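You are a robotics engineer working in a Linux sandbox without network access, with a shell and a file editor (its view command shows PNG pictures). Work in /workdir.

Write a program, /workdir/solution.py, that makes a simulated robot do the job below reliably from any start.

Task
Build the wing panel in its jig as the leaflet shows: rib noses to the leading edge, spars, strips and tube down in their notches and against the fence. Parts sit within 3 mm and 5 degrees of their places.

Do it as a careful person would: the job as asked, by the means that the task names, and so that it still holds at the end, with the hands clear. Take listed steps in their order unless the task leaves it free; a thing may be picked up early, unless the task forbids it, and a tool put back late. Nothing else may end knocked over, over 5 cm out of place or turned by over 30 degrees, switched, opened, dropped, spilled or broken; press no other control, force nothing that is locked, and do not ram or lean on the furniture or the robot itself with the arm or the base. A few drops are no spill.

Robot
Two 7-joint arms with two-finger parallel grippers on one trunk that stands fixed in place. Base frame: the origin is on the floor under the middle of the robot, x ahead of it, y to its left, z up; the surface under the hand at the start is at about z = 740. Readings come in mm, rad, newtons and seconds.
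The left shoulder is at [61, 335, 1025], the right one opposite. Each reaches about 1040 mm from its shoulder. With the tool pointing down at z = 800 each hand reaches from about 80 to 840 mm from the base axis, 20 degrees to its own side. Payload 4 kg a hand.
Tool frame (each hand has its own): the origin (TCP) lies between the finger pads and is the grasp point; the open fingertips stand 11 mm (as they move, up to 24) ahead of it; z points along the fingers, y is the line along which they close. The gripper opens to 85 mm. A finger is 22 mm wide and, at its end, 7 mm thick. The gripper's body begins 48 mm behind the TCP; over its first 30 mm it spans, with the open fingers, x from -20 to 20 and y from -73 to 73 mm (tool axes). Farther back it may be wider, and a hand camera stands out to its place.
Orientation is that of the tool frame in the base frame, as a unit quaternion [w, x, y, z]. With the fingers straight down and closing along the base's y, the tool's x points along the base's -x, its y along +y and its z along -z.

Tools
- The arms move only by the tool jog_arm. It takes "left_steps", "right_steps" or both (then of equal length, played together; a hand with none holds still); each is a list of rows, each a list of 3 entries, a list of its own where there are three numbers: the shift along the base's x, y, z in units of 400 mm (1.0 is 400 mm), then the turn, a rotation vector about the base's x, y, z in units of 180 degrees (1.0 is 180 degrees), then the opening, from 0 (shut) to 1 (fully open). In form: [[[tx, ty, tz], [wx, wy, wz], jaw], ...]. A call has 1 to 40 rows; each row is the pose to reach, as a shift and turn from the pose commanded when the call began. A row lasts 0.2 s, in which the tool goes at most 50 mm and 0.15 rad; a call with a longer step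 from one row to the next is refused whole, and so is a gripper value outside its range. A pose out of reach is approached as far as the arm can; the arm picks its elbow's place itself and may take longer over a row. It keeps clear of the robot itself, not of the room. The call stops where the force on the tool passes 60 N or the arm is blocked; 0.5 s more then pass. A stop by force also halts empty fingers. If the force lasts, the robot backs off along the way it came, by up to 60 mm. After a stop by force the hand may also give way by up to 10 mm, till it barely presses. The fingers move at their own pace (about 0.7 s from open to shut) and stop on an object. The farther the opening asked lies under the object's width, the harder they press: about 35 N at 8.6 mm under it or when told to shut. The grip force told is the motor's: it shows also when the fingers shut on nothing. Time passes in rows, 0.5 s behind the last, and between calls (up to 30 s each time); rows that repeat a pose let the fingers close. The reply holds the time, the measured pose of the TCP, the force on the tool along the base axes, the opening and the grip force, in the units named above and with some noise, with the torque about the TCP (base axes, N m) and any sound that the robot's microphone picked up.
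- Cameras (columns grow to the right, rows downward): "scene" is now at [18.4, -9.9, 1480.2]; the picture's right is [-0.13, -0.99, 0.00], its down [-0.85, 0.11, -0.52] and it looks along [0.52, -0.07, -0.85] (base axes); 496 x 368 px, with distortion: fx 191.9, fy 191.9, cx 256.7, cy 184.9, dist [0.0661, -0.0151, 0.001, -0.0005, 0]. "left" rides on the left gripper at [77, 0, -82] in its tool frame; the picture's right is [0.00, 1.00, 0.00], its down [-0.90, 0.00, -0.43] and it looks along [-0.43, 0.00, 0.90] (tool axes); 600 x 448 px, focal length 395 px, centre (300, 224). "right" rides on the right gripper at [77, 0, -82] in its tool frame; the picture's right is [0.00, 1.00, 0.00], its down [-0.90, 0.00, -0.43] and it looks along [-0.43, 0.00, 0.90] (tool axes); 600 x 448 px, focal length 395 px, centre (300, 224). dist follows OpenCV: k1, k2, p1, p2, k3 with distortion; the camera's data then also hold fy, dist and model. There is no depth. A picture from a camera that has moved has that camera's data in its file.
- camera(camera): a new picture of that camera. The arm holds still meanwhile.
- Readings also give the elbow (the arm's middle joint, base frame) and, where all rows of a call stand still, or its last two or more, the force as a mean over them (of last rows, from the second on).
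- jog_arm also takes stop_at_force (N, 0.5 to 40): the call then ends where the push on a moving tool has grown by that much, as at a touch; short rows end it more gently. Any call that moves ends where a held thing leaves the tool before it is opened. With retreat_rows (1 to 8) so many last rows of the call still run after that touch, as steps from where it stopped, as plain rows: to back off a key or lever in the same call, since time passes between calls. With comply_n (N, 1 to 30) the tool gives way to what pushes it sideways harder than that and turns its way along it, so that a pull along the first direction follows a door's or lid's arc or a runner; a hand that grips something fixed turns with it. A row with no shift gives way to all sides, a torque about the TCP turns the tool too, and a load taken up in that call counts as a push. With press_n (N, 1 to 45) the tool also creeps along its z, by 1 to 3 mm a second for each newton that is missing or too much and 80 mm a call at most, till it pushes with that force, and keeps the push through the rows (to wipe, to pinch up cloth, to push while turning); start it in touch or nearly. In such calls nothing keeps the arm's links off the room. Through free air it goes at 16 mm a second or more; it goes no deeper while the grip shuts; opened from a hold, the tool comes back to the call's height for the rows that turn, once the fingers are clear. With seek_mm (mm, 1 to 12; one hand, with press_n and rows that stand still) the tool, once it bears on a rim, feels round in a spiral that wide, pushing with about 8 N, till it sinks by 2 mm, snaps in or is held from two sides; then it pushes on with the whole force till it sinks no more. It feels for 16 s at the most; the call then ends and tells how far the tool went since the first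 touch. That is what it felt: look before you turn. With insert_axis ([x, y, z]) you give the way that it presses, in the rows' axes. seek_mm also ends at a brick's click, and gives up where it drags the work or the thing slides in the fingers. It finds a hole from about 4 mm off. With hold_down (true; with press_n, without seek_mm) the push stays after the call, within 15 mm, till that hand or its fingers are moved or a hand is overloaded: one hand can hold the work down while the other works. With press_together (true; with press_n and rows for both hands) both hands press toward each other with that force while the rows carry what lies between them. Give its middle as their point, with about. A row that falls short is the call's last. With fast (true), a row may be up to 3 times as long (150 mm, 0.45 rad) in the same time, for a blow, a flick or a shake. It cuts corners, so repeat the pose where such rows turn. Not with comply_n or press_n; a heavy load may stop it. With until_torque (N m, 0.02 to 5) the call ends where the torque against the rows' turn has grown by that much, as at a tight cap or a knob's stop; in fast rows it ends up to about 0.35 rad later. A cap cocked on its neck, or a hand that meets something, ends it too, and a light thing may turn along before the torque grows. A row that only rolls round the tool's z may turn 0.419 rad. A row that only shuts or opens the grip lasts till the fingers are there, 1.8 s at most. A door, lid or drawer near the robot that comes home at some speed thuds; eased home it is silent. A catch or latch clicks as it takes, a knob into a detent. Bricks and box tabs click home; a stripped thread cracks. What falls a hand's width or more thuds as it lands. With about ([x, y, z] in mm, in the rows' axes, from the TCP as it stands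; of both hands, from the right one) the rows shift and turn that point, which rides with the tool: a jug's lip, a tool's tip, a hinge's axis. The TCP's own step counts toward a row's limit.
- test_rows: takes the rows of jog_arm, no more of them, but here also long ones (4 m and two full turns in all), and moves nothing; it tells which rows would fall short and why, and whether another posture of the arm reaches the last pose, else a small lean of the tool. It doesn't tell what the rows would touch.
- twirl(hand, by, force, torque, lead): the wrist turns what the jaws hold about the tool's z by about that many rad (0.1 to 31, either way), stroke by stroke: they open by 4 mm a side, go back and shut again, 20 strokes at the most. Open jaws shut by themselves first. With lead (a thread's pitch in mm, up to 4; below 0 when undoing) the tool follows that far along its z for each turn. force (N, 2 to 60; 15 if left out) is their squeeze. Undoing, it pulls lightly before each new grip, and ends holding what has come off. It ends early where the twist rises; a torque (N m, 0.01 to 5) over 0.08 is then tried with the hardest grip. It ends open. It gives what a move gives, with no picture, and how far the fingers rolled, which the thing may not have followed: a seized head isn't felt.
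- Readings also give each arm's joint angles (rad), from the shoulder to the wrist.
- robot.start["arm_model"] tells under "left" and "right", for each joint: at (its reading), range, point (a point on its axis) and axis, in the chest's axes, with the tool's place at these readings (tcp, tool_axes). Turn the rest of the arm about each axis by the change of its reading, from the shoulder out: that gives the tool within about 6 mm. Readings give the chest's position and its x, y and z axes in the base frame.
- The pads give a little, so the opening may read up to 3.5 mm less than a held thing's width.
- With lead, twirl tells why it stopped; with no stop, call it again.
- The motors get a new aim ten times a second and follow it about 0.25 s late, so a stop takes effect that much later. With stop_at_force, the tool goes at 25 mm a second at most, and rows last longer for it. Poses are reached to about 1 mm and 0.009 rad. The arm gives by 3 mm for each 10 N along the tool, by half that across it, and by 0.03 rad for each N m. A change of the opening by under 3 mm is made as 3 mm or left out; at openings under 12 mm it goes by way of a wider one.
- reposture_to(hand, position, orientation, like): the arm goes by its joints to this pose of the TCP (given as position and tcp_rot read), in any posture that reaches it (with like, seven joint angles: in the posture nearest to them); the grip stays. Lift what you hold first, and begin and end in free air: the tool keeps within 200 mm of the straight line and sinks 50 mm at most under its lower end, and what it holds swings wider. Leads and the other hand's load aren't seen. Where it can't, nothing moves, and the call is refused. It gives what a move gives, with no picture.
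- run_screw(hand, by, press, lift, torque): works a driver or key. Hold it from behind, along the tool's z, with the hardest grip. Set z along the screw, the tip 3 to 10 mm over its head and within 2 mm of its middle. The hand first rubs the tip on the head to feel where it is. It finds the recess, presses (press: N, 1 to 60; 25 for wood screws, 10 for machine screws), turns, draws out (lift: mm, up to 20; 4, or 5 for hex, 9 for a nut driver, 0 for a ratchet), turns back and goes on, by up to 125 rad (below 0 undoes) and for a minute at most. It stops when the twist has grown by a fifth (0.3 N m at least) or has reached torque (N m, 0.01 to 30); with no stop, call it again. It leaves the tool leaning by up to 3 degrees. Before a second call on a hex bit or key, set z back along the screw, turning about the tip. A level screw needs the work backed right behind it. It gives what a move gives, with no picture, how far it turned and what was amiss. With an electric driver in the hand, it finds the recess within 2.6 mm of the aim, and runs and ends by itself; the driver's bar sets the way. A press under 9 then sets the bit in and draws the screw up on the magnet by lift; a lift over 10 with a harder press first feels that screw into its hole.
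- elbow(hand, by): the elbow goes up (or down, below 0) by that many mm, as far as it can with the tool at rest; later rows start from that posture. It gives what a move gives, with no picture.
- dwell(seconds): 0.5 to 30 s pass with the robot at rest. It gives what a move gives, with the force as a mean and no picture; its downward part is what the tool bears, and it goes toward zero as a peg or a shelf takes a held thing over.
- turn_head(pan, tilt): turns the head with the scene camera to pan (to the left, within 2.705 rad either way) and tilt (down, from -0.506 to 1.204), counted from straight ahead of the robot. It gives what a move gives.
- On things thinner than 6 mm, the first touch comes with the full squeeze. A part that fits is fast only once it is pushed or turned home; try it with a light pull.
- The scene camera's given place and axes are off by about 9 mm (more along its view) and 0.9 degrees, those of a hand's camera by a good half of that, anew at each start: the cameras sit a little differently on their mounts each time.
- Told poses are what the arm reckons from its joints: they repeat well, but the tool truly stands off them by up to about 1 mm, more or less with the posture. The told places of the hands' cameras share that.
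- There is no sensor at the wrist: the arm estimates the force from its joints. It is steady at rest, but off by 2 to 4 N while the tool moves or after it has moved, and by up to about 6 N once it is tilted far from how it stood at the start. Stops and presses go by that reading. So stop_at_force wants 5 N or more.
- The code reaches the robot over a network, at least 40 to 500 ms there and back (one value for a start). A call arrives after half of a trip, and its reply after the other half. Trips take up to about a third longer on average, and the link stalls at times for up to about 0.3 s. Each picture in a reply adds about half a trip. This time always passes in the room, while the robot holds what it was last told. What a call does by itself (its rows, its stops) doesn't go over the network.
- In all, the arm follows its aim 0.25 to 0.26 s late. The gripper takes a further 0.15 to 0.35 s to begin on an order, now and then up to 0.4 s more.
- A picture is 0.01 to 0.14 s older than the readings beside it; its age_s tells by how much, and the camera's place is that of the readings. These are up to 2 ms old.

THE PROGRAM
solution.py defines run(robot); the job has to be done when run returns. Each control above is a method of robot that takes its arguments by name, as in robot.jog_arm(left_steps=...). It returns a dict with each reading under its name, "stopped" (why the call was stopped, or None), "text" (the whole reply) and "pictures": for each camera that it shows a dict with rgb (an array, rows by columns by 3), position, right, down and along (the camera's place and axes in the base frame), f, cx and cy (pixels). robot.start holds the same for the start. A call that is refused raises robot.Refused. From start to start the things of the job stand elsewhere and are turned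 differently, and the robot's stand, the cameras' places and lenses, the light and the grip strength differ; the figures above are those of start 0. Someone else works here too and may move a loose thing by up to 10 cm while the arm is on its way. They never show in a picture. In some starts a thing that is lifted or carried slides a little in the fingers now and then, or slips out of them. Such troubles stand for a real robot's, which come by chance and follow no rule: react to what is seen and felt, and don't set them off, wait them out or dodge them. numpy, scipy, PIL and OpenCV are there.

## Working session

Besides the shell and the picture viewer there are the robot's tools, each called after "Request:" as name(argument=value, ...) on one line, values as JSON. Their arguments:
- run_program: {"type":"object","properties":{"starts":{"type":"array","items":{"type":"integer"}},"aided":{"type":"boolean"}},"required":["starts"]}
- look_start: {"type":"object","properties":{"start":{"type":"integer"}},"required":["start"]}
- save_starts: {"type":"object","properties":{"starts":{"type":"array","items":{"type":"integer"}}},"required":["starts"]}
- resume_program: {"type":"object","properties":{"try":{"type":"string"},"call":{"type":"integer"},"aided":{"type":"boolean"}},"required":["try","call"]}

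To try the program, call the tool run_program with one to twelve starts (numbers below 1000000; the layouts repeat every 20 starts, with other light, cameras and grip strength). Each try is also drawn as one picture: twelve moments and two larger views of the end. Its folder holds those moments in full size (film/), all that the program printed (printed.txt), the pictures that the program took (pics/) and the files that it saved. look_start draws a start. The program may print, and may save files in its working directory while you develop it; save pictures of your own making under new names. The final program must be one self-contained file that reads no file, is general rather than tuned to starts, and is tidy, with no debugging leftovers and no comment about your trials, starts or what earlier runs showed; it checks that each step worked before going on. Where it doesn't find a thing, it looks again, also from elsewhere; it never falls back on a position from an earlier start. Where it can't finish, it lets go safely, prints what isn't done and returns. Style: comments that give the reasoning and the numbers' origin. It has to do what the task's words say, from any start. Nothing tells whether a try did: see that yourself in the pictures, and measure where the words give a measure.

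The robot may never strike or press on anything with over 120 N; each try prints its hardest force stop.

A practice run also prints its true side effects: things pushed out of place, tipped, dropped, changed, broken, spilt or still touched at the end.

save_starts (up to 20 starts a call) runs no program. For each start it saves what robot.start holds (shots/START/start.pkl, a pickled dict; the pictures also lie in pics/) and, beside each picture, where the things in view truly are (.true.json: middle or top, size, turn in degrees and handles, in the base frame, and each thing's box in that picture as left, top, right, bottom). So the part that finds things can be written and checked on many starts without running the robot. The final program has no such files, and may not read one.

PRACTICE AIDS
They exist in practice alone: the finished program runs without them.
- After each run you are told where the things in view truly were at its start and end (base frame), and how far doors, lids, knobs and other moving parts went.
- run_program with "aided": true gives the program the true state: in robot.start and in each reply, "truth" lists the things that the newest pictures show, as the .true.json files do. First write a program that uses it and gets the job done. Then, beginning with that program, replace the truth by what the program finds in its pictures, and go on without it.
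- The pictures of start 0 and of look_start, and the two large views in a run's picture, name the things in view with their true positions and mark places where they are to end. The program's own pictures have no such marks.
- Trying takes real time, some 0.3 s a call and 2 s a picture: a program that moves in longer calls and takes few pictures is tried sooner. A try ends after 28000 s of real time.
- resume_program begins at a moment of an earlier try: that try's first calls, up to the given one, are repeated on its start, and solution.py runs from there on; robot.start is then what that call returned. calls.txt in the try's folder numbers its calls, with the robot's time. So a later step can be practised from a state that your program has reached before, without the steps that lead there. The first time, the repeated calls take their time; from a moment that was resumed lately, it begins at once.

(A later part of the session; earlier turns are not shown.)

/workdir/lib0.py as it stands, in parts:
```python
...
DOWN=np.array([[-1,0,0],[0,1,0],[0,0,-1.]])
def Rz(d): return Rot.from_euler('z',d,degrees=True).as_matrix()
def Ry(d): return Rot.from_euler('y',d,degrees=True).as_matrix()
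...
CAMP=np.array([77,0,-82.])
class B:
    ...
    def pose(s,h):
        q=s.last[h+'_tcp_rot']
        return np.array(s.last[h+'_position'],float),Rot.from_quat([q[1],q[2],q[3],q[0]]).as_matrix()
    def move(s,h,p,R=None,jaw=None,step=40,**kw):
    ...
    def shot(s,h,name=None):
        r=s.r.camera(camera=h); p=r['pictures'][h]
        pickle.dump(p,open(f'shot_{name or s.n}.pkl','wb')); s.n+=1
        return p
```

View /workdir/v/b.png

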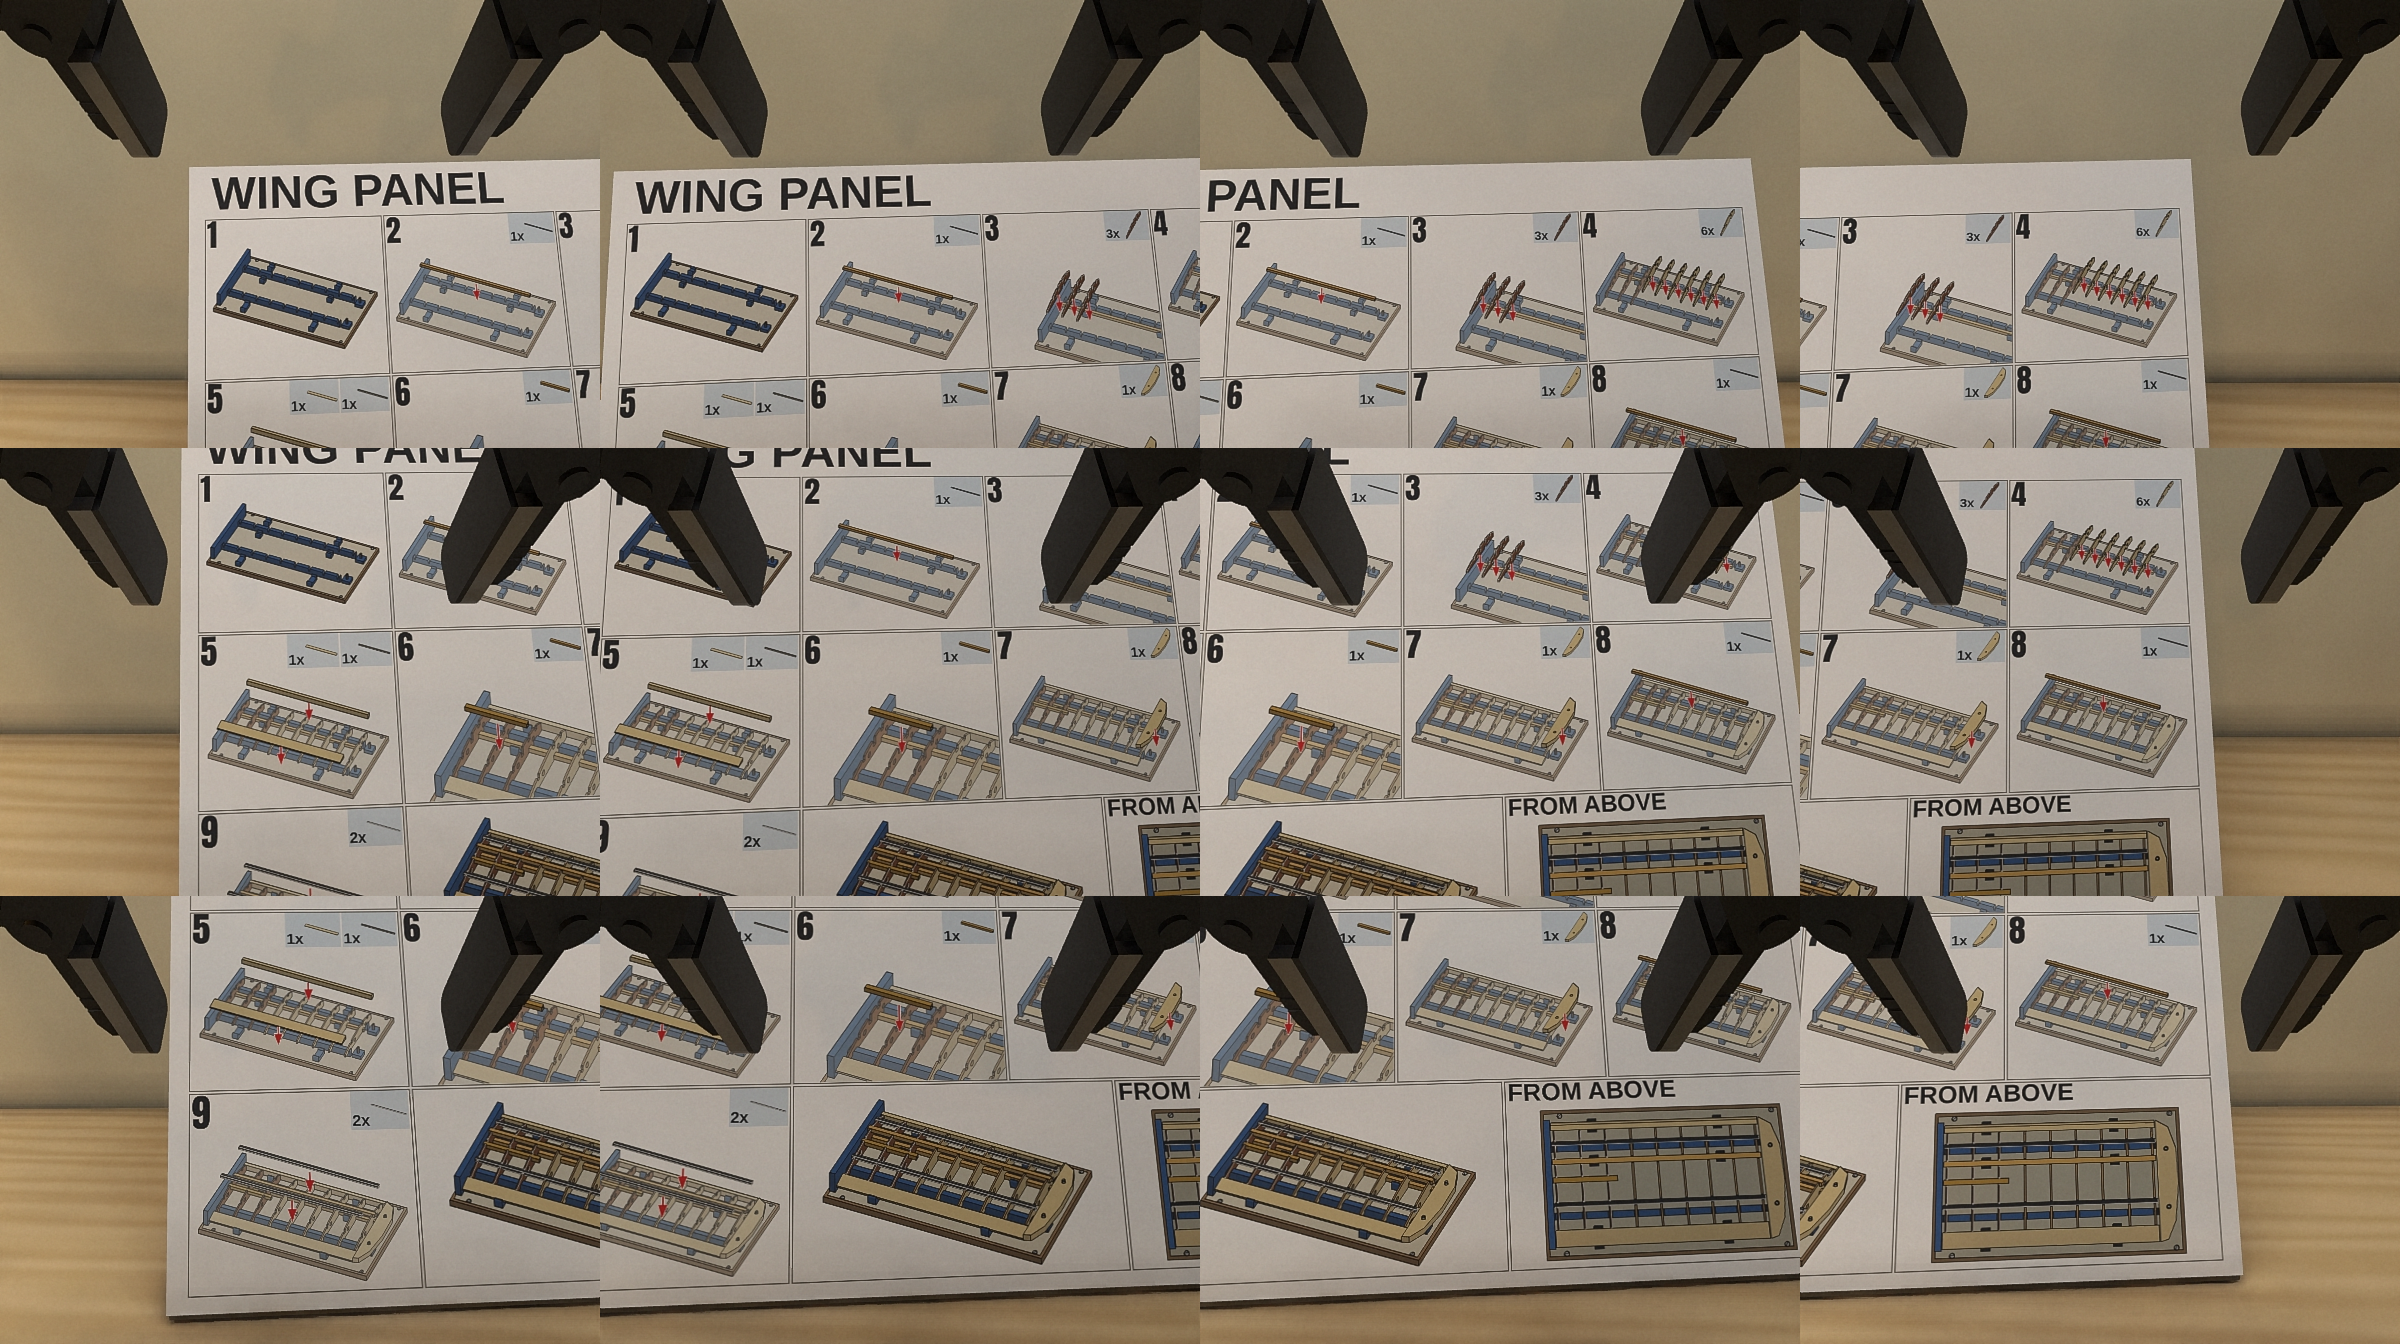

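View /workdir/runs/003_start0/film.png

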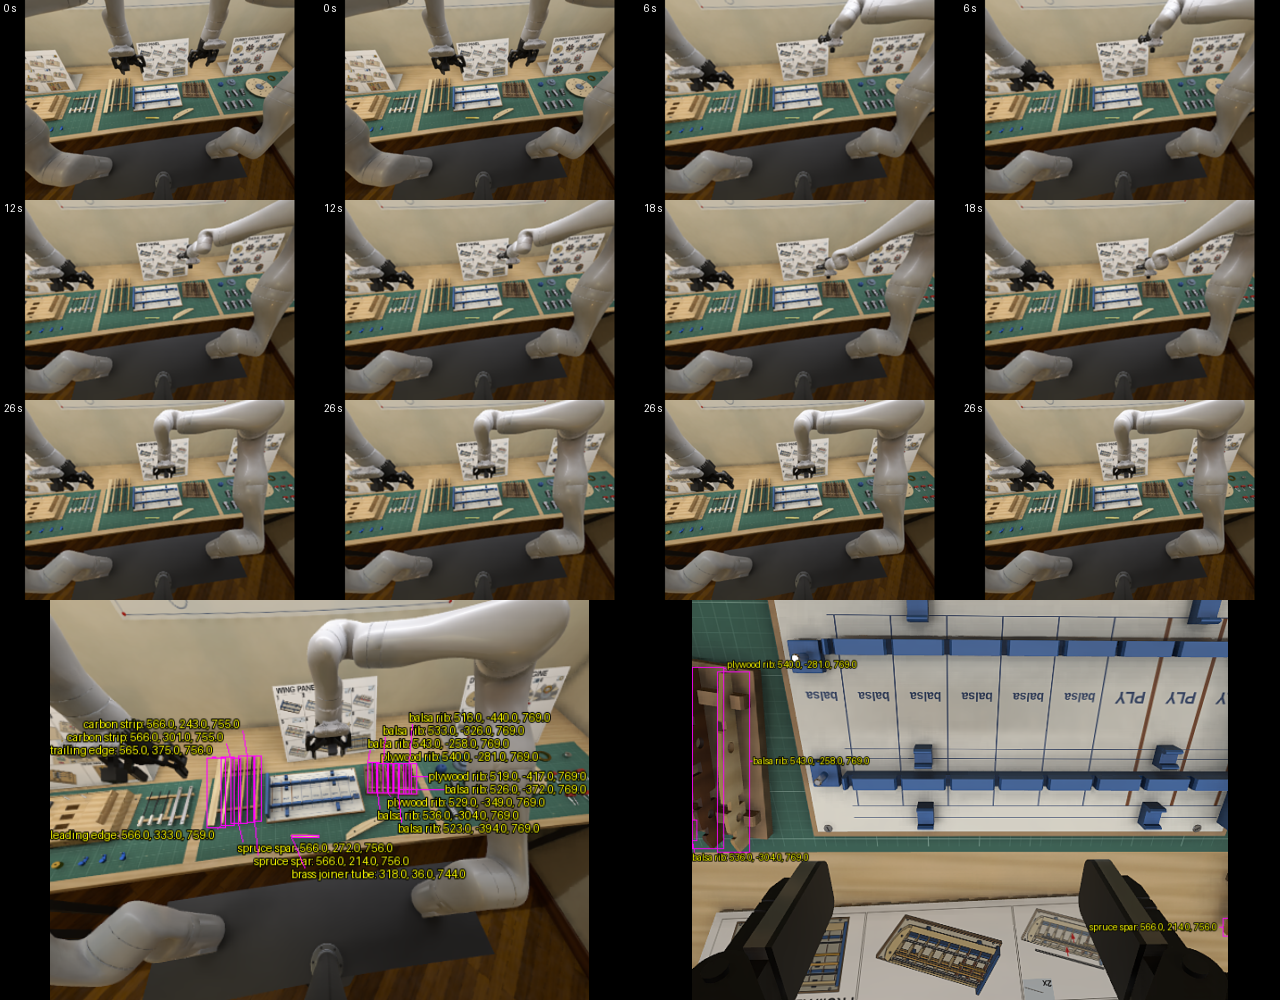

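```bash
cd /workdir; python3 -c "
import pickle,cv2,numpy as np
def L(n): return cv2.rotate(pickle.load(open(f'runs/003_start0/shot_{n}.pkl','rb'))['rgb'][:,:,::-1].copy(),cv2.ROTATE_180)
a=L('L880_-270')[180:390,90:440]; b=L('L880_-70')[180:390,190:540]
cv2.imwrite('v/a.png',cv2.resize(np.vstack([a,b]),None,fx=4,fy=4,interpolation=cv2.INTER_CUBIC))
"
cat lib0.py > solution.py; cat >> solution.py <<'EOF'
def look(b,h,target,dist,yaw,pitch,name):
    # camera looks at target (at picture row ~150) ; pitch = tool lean
    R=Rz(yaw)@Ry(-pitch)@DOWN
    d=np.array([-0.43,0,0.9])+(-0.2)*np.array([-.9,0,-.43]); d/=np.linalg.norm(d)
    c=np.array(target)-dist*(R@d)
    tcp=c-R@CAMP
    b.move(h,[*b.pose(h)[0][:2],max(b.pose(h)[0][2],880)])
    b.move(h,[tcp[0],tcp[1],max(tcp[2],880)],R)
    b.move(h,tcp,R); b.shot(h,name)
def run(robot):
    b=B(robot)
    b.move('left',[400,400,1050],DOWN)
    for y in (-180,-60,60):
        for x in (470,580):
            look(b,'right',[x,y,760],190,0,0,f'jig_{x}_{y}')
    look(b,'right',[520,-20,760],330,0,-14,'jig_top')
    look(b,'right',[520,-190,765],200,90,30,'jig_end')
    look(b,'right',[520,-60,765],200,90,30,'jig_mid')
    look(b,'right',[530,-350,770],200,-9,0,'rack_top')
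    look(b,'right',[530,-350,770],260,-9,-14,'rack_top2')
    look(b,'right',[540,-258,770],210,-99,35,'rack_side1')
    look(b,'right',[516,-440,770],210,81,35,'rack_side2')
    look(b,'right',[310,-160,745],190,0,-14,'tip')
    look(b,'right',[318,36,745],190,0,-14,'tube')
    b.move('right',[400,-300,1000],DOWN)
    look(b,'left',[566,290,755],380,0,-14,'sticks')
    look(b,'left',[405,290,755],200,0,30,'sticks_end')
    look(b,'left',[480,290,755],190,0,-14,'sticks_near')
    look(b,'left',[650,290,755],190,0,-14,'sticks_far')
    look(b,'left',[520,130,765],200,-90,30,'jig_fence')
    look(b,'left',[520,100,765],200,0,-14,'jig_root')
EOF
```

```text
(no output)
```

View /workdir/v/a.png

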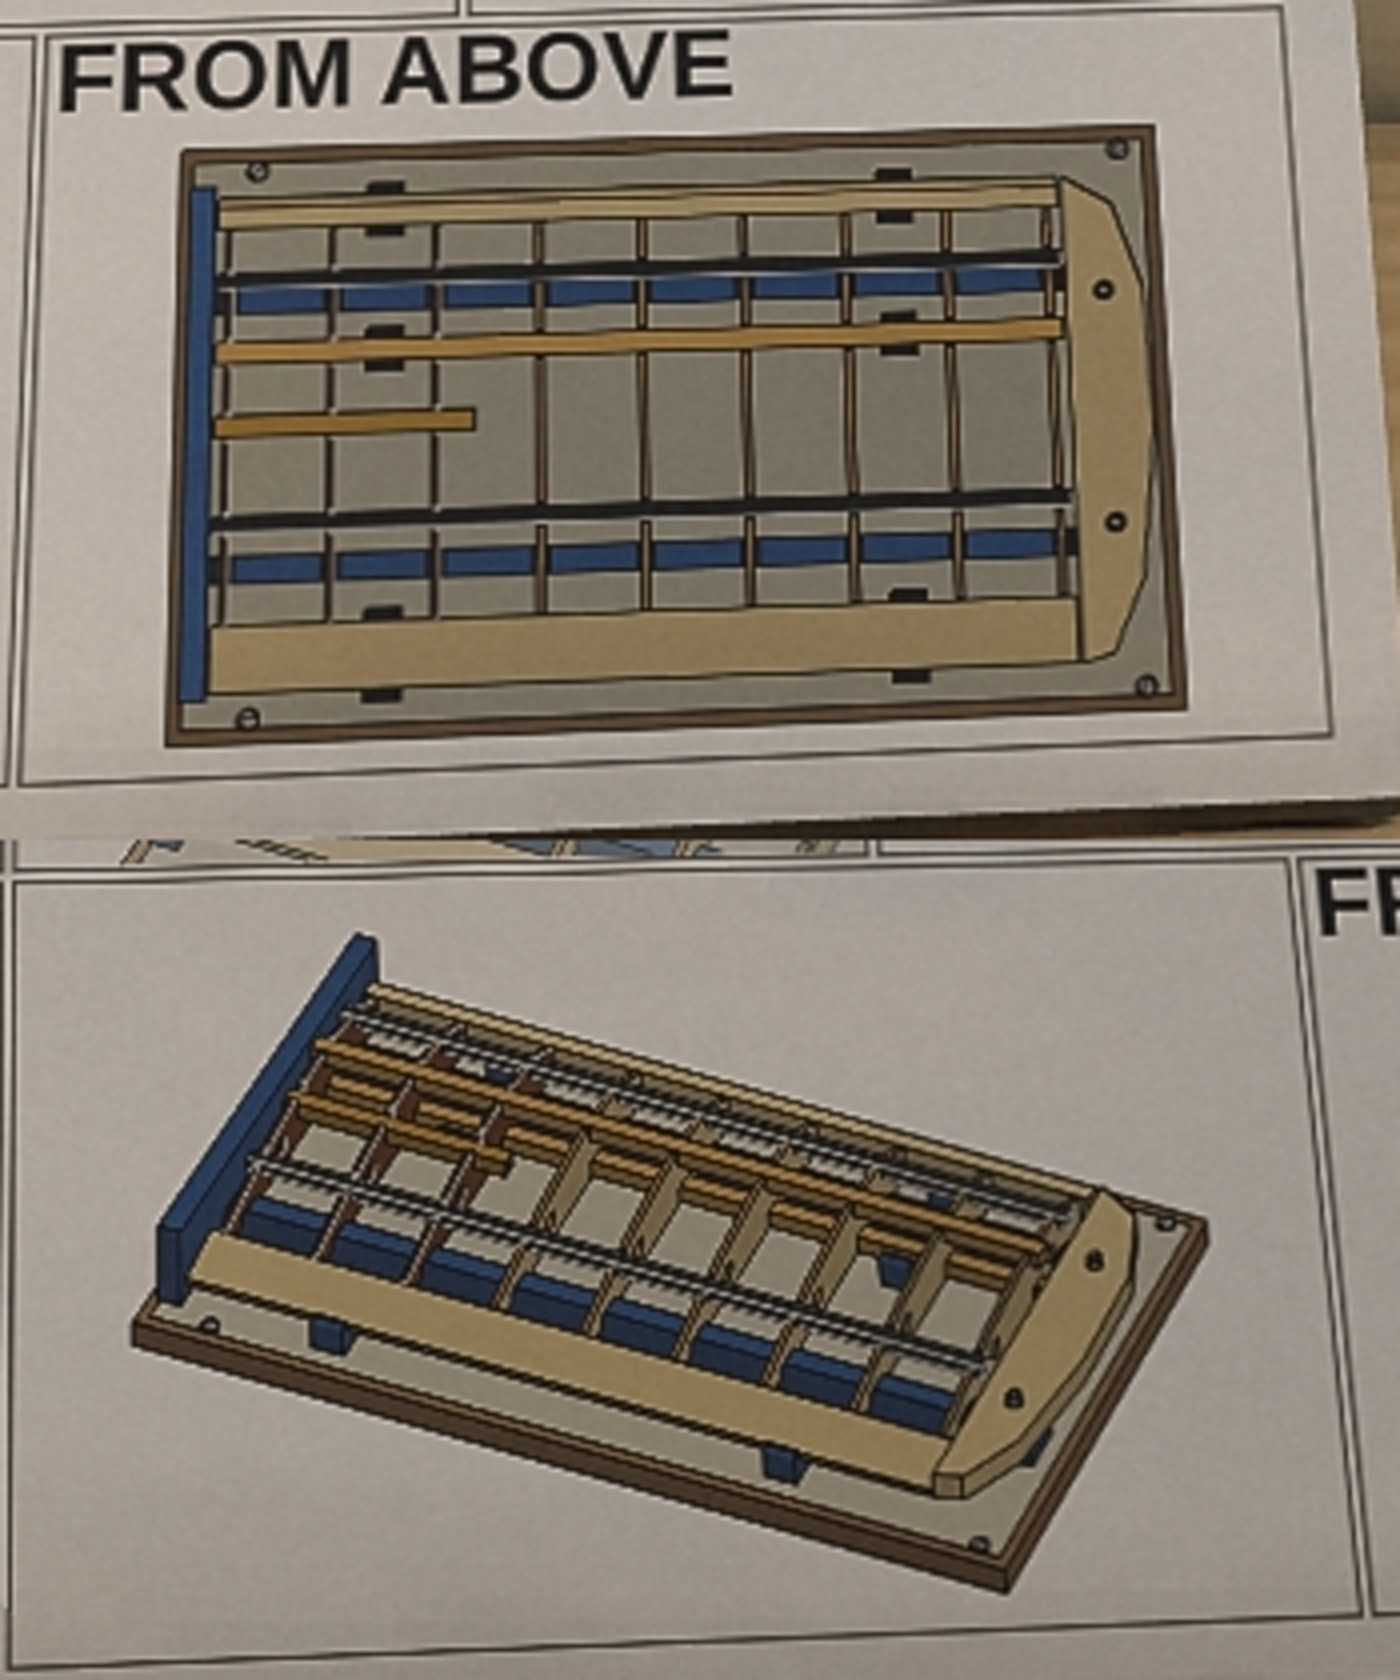

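Request:
run_program(starts=[0], aided=true)

```text
start 0: the program ran to its end; ended at 99 s after 86 calls; force stops 0; side effects: none; picture: runs/004_start0/film.png
truly, at the start (base frame, mm): plywood rib middle [519.0, -417.0, 769.0], turned -99.0 degrees; plywood rib middle [540.0, -281.0, 769.0], turned -99.0 degrees; plywood rib middle [529.0, -349.0, 769.0], turned -99.0 degrees; balsa rib middle [543.0, -258.0, 769.0], turned -99.0 degrees; balsa rib middle [536.0, -304.0, 769.0], turned -99.0 degrees; balsa rib middle [533.0, -326.0, 769.0], turned -99.0 degrees; balsa rib middle [526.0, -372.0, 769.0], turned -99.0 degrees; balsa rib middle [523.0, -394.0, 769.0], turned -99.0 degrees; balsa rib middle [516.0, -440.0, 769.0], turned -99.0 degrees; trailing edge middle [565.0, 375.0, 756.0], turned 0.0 degrees; leading edge middle [566.0, 333.0, 759.0], turned 0.0 degrees; carbon strip middle [566.0, 301.0, 755.0], turned 0.0 degrees; spruce spar middle [566.0, 272.0, 756.0], turned 0.0 degrees; carbon strip middle [566.0, 243.0, 755.0], turned 0.0 degrees; spruce spar middle [566.0, 214.0, 756.0], turned 0.0 degrees; brass joiner tube middle [318.0, 36.0, 744.0], turned 83.0 degrees
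truly, at the end (base frame, mm): plywood rib middle [519.0, -417.0, 769.0], turned -99.0 degrees; plywood rib middle [540.0, -281.0, 769.0], turned -99.0 degrees; plywood rib middle [529.0, -349.0, 769.0], turned -99.0 degrees; balsa rib middle [543.0, -258.0, 769.0], turned -99.0 degrees; balsa rib middle [536.0, -304.0, 769.0], turned -99.0 degrees; balsa rib middle [533.0, -326.0, 769.0], turned -99.0 degrees; balsa rib middle [526.0, -372.0, 769.0], turned -99.0 degrees; balsa rib middle [523.0, -394.0, 769.0], turned -99.0 degrees; balsa rib middle [516.0, -440.0, 769.0], turned -99.0 degrees; trailing edge middle [565.0, 375.0, 756.0], turned 0.0 degrees; leading edge middle [566.0, 333.0, 759.0], turned 0.0 degrees; carbon strip middle [566.0, 301.0, 755.0], turned 0.0 degrees; spruce spar middle [566.0, 272.0, 756.0], turned 0.0 degrees; carbon strip middle [566.0, 243.0, 755.0], turned 0.0 degrees; spruce spar middle [566.0, 214.0, 756.0], turned 0.0 degrees; brass joiner tube middle [318.0, 36.0, 744.0], turned 83.0 degrees
None [] 40.5
move right [ 547.7 -209.7  884.1] err [-1.   0.4 -0. ] [-0.37 -0.26 -0.01] None [] 43.9
move right [ 547.7 -209.7  884.1] err [0.5 0.1 0.2] [0.36 0.22 0.08] None [] 44.6
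move right [ 548.2 -209.6  884.3] err [-0.1  0.  -0.1] [0. 0. 0.] None [] 45.5
move right [ 508.3 -488.3  884.1] err [-0.8 -0.3 -0.5] [-0.    0.03 -0.26] None [] 54.1
move right [ 508.3 -488.3  884.1] err [1.  0.5 0.7] [-0.    0.04  0.25] None [] 54.9
move right [ 509.3 -487.8  884.8] err [-0.3  0.  -0.2] [0. 0. 0.] None [] 55.7
move right [ 364.1 -160.   880. ] err [-0.1  0.2 -0.3] [-0.36 -0.33 -0.07] None [] 59.0
move right [ 364.1 -160.   836.8] err [ 0.9 -1.   0.6] [-0.01  0.25 -0.11] None [] 60.0
move right [ 365. -161.  880.] err [-1.2  0.3 -0.3] [ 0.13 -0.24  0.1 ] None [] 61.0
move right [372.1  36.  880. ] err [-0.1  0.7 -0.4] [-0.24  0.14 -0.09] None [] 62.6
move right [372.1  36.  836.8] err [ 0.9 -0.7  0.1] [0.47 0.14 0.06] None [] 63.6
move right [ 400 -300 1000] err [-0.5 -0.6  0.6] [-0.34 -0.11  0.34] None [] 66.4
move left [ 399.9  399.5 1050.3] err [0.  0.1 0.1] [0. 0. 0.] None [] 67.2
move left [ 619.4  290.  1036.8] err [ 0.  -0.4 -1.1] [0.01 0.25 0.11] None [] 69.5
move left [ 619.4  290.  1036.8] err [-0.1 -0.2  1.3] [-0.1  -0.45  0.13] None [] 70.3
move left [ 619.3  289.8 1038.1] err [-0.2  0.  -0.5] [0. 0. 0.] None [] 71.1
move left [373.2 290.  880. ] err [14.3  0.8  8.8] [0.22 2.93 0.06] None [] 74.3
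move left [373.2 290.  865.8] err [14.5  0.8 23. ] [0.22 2.93 0.06] None [] 75.1
move left [387.7 290.8 888.8] err [0. 0. 0.] [0. 0. 0.] None [] 75.9
move left [534.1 290.  880. ] err [ 0.1 -0.6  0.7] [-0.47  0.14 -0.06] None [] 78.1
move left [534.1 290.  846.8] err [ 0.4  0.2 -0.5] [ 0.45 -0.33 -0.06] None [] 78.9
move left [534.5 290.2 880. ] err [-0.5  0.3  0.4] [-0.   -0.11 -0.  ] None [] 79.7
move left [704.1 290.  880. ] err [-1.5  1.  -1.4] [-0.23  0.01  0.03] None [] 82.0
move left [704.1 290.  846.8] err [ 2.1 -0.8  0.6] [-0.11  0.14  0.01] None [] 83.0
move left [706.2 289.2 880. ] err [-1.7  0.5 -0.1] [ 1.35 -0.58 -0.28] None [] 89.2
move left [520.  161.8 880. ] err [183.9 125.3   0.9] [34.3  33.78 83.99] None [] 90.2
move left [520.  161.8 875.8] err [69.9 48.6  0.4] [13.2  13.49 32.5 ] None [] 95.2
move left [589.9 210.4 880. ] err [0.  0.3 0.5] [0.25 0.01 0.1 ] None [] 96.0
move left [574.1 100.  880. ] err [-0.3  0.   0.1] [-0.13 -0.22 -0.1 ] None [] 98.5
move left [574.1 100.  866.8] err [ 0.6  0.4 -0.4] [-0.14 -0.22 -0.21] None [] 99.3
```

```bash
cd /workdir; cat > dv.py <<'EOF'
import pickle,cv2,numpy as np,glob
def S(run,n): return pickle.load(open(glob.glob(f'/workdir/runs/{run:03d}_*/shot_{n}.pkl')[0],'rb'))
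def bgr(p,rot=True):
    a=p['rgb'][:,:,::-1].copy()
    return cv2.rotate(a,cv2.ROTATE_180) if rot else a
def up(a,f): return cv2.resize(a,None,fx=f,fy=f,interpolation=cv2.INTER_CUBIC)
def grid(ims,c):
    ims=list(ims)
    while len(ims)%c: ims.append(np.zeros_like(ims[0]))
    return np.vstack([np.hstack(ims[i:i+c]) for i in range(0,len(ims),c)])
EOF
python3 -c "
from dv import *
cv2.imwrite('v/a.png',up(grid([bgr(S(4,n))[120:] for n in ('jig_580_60','jig_580_-180','jig_470_60','jig_470_-180','jig_end','jig_mid')],2),1.6))
cv2.imwrite('v/b.png',up(grid([bgr(S(4,n))[120:] for n in ('rack_top','rack_top2','rack_side1','rack_side2','tip','tube')],2),1.6))
cv2.imwrite('v/c.png',up(grid([bgr(S(4,n))[120:] for n in ('sticks','sticks_end','sticks_near','sticks_far','jig_fence','jig_root')],2),1.6))
"
```

```text
(no output)
```

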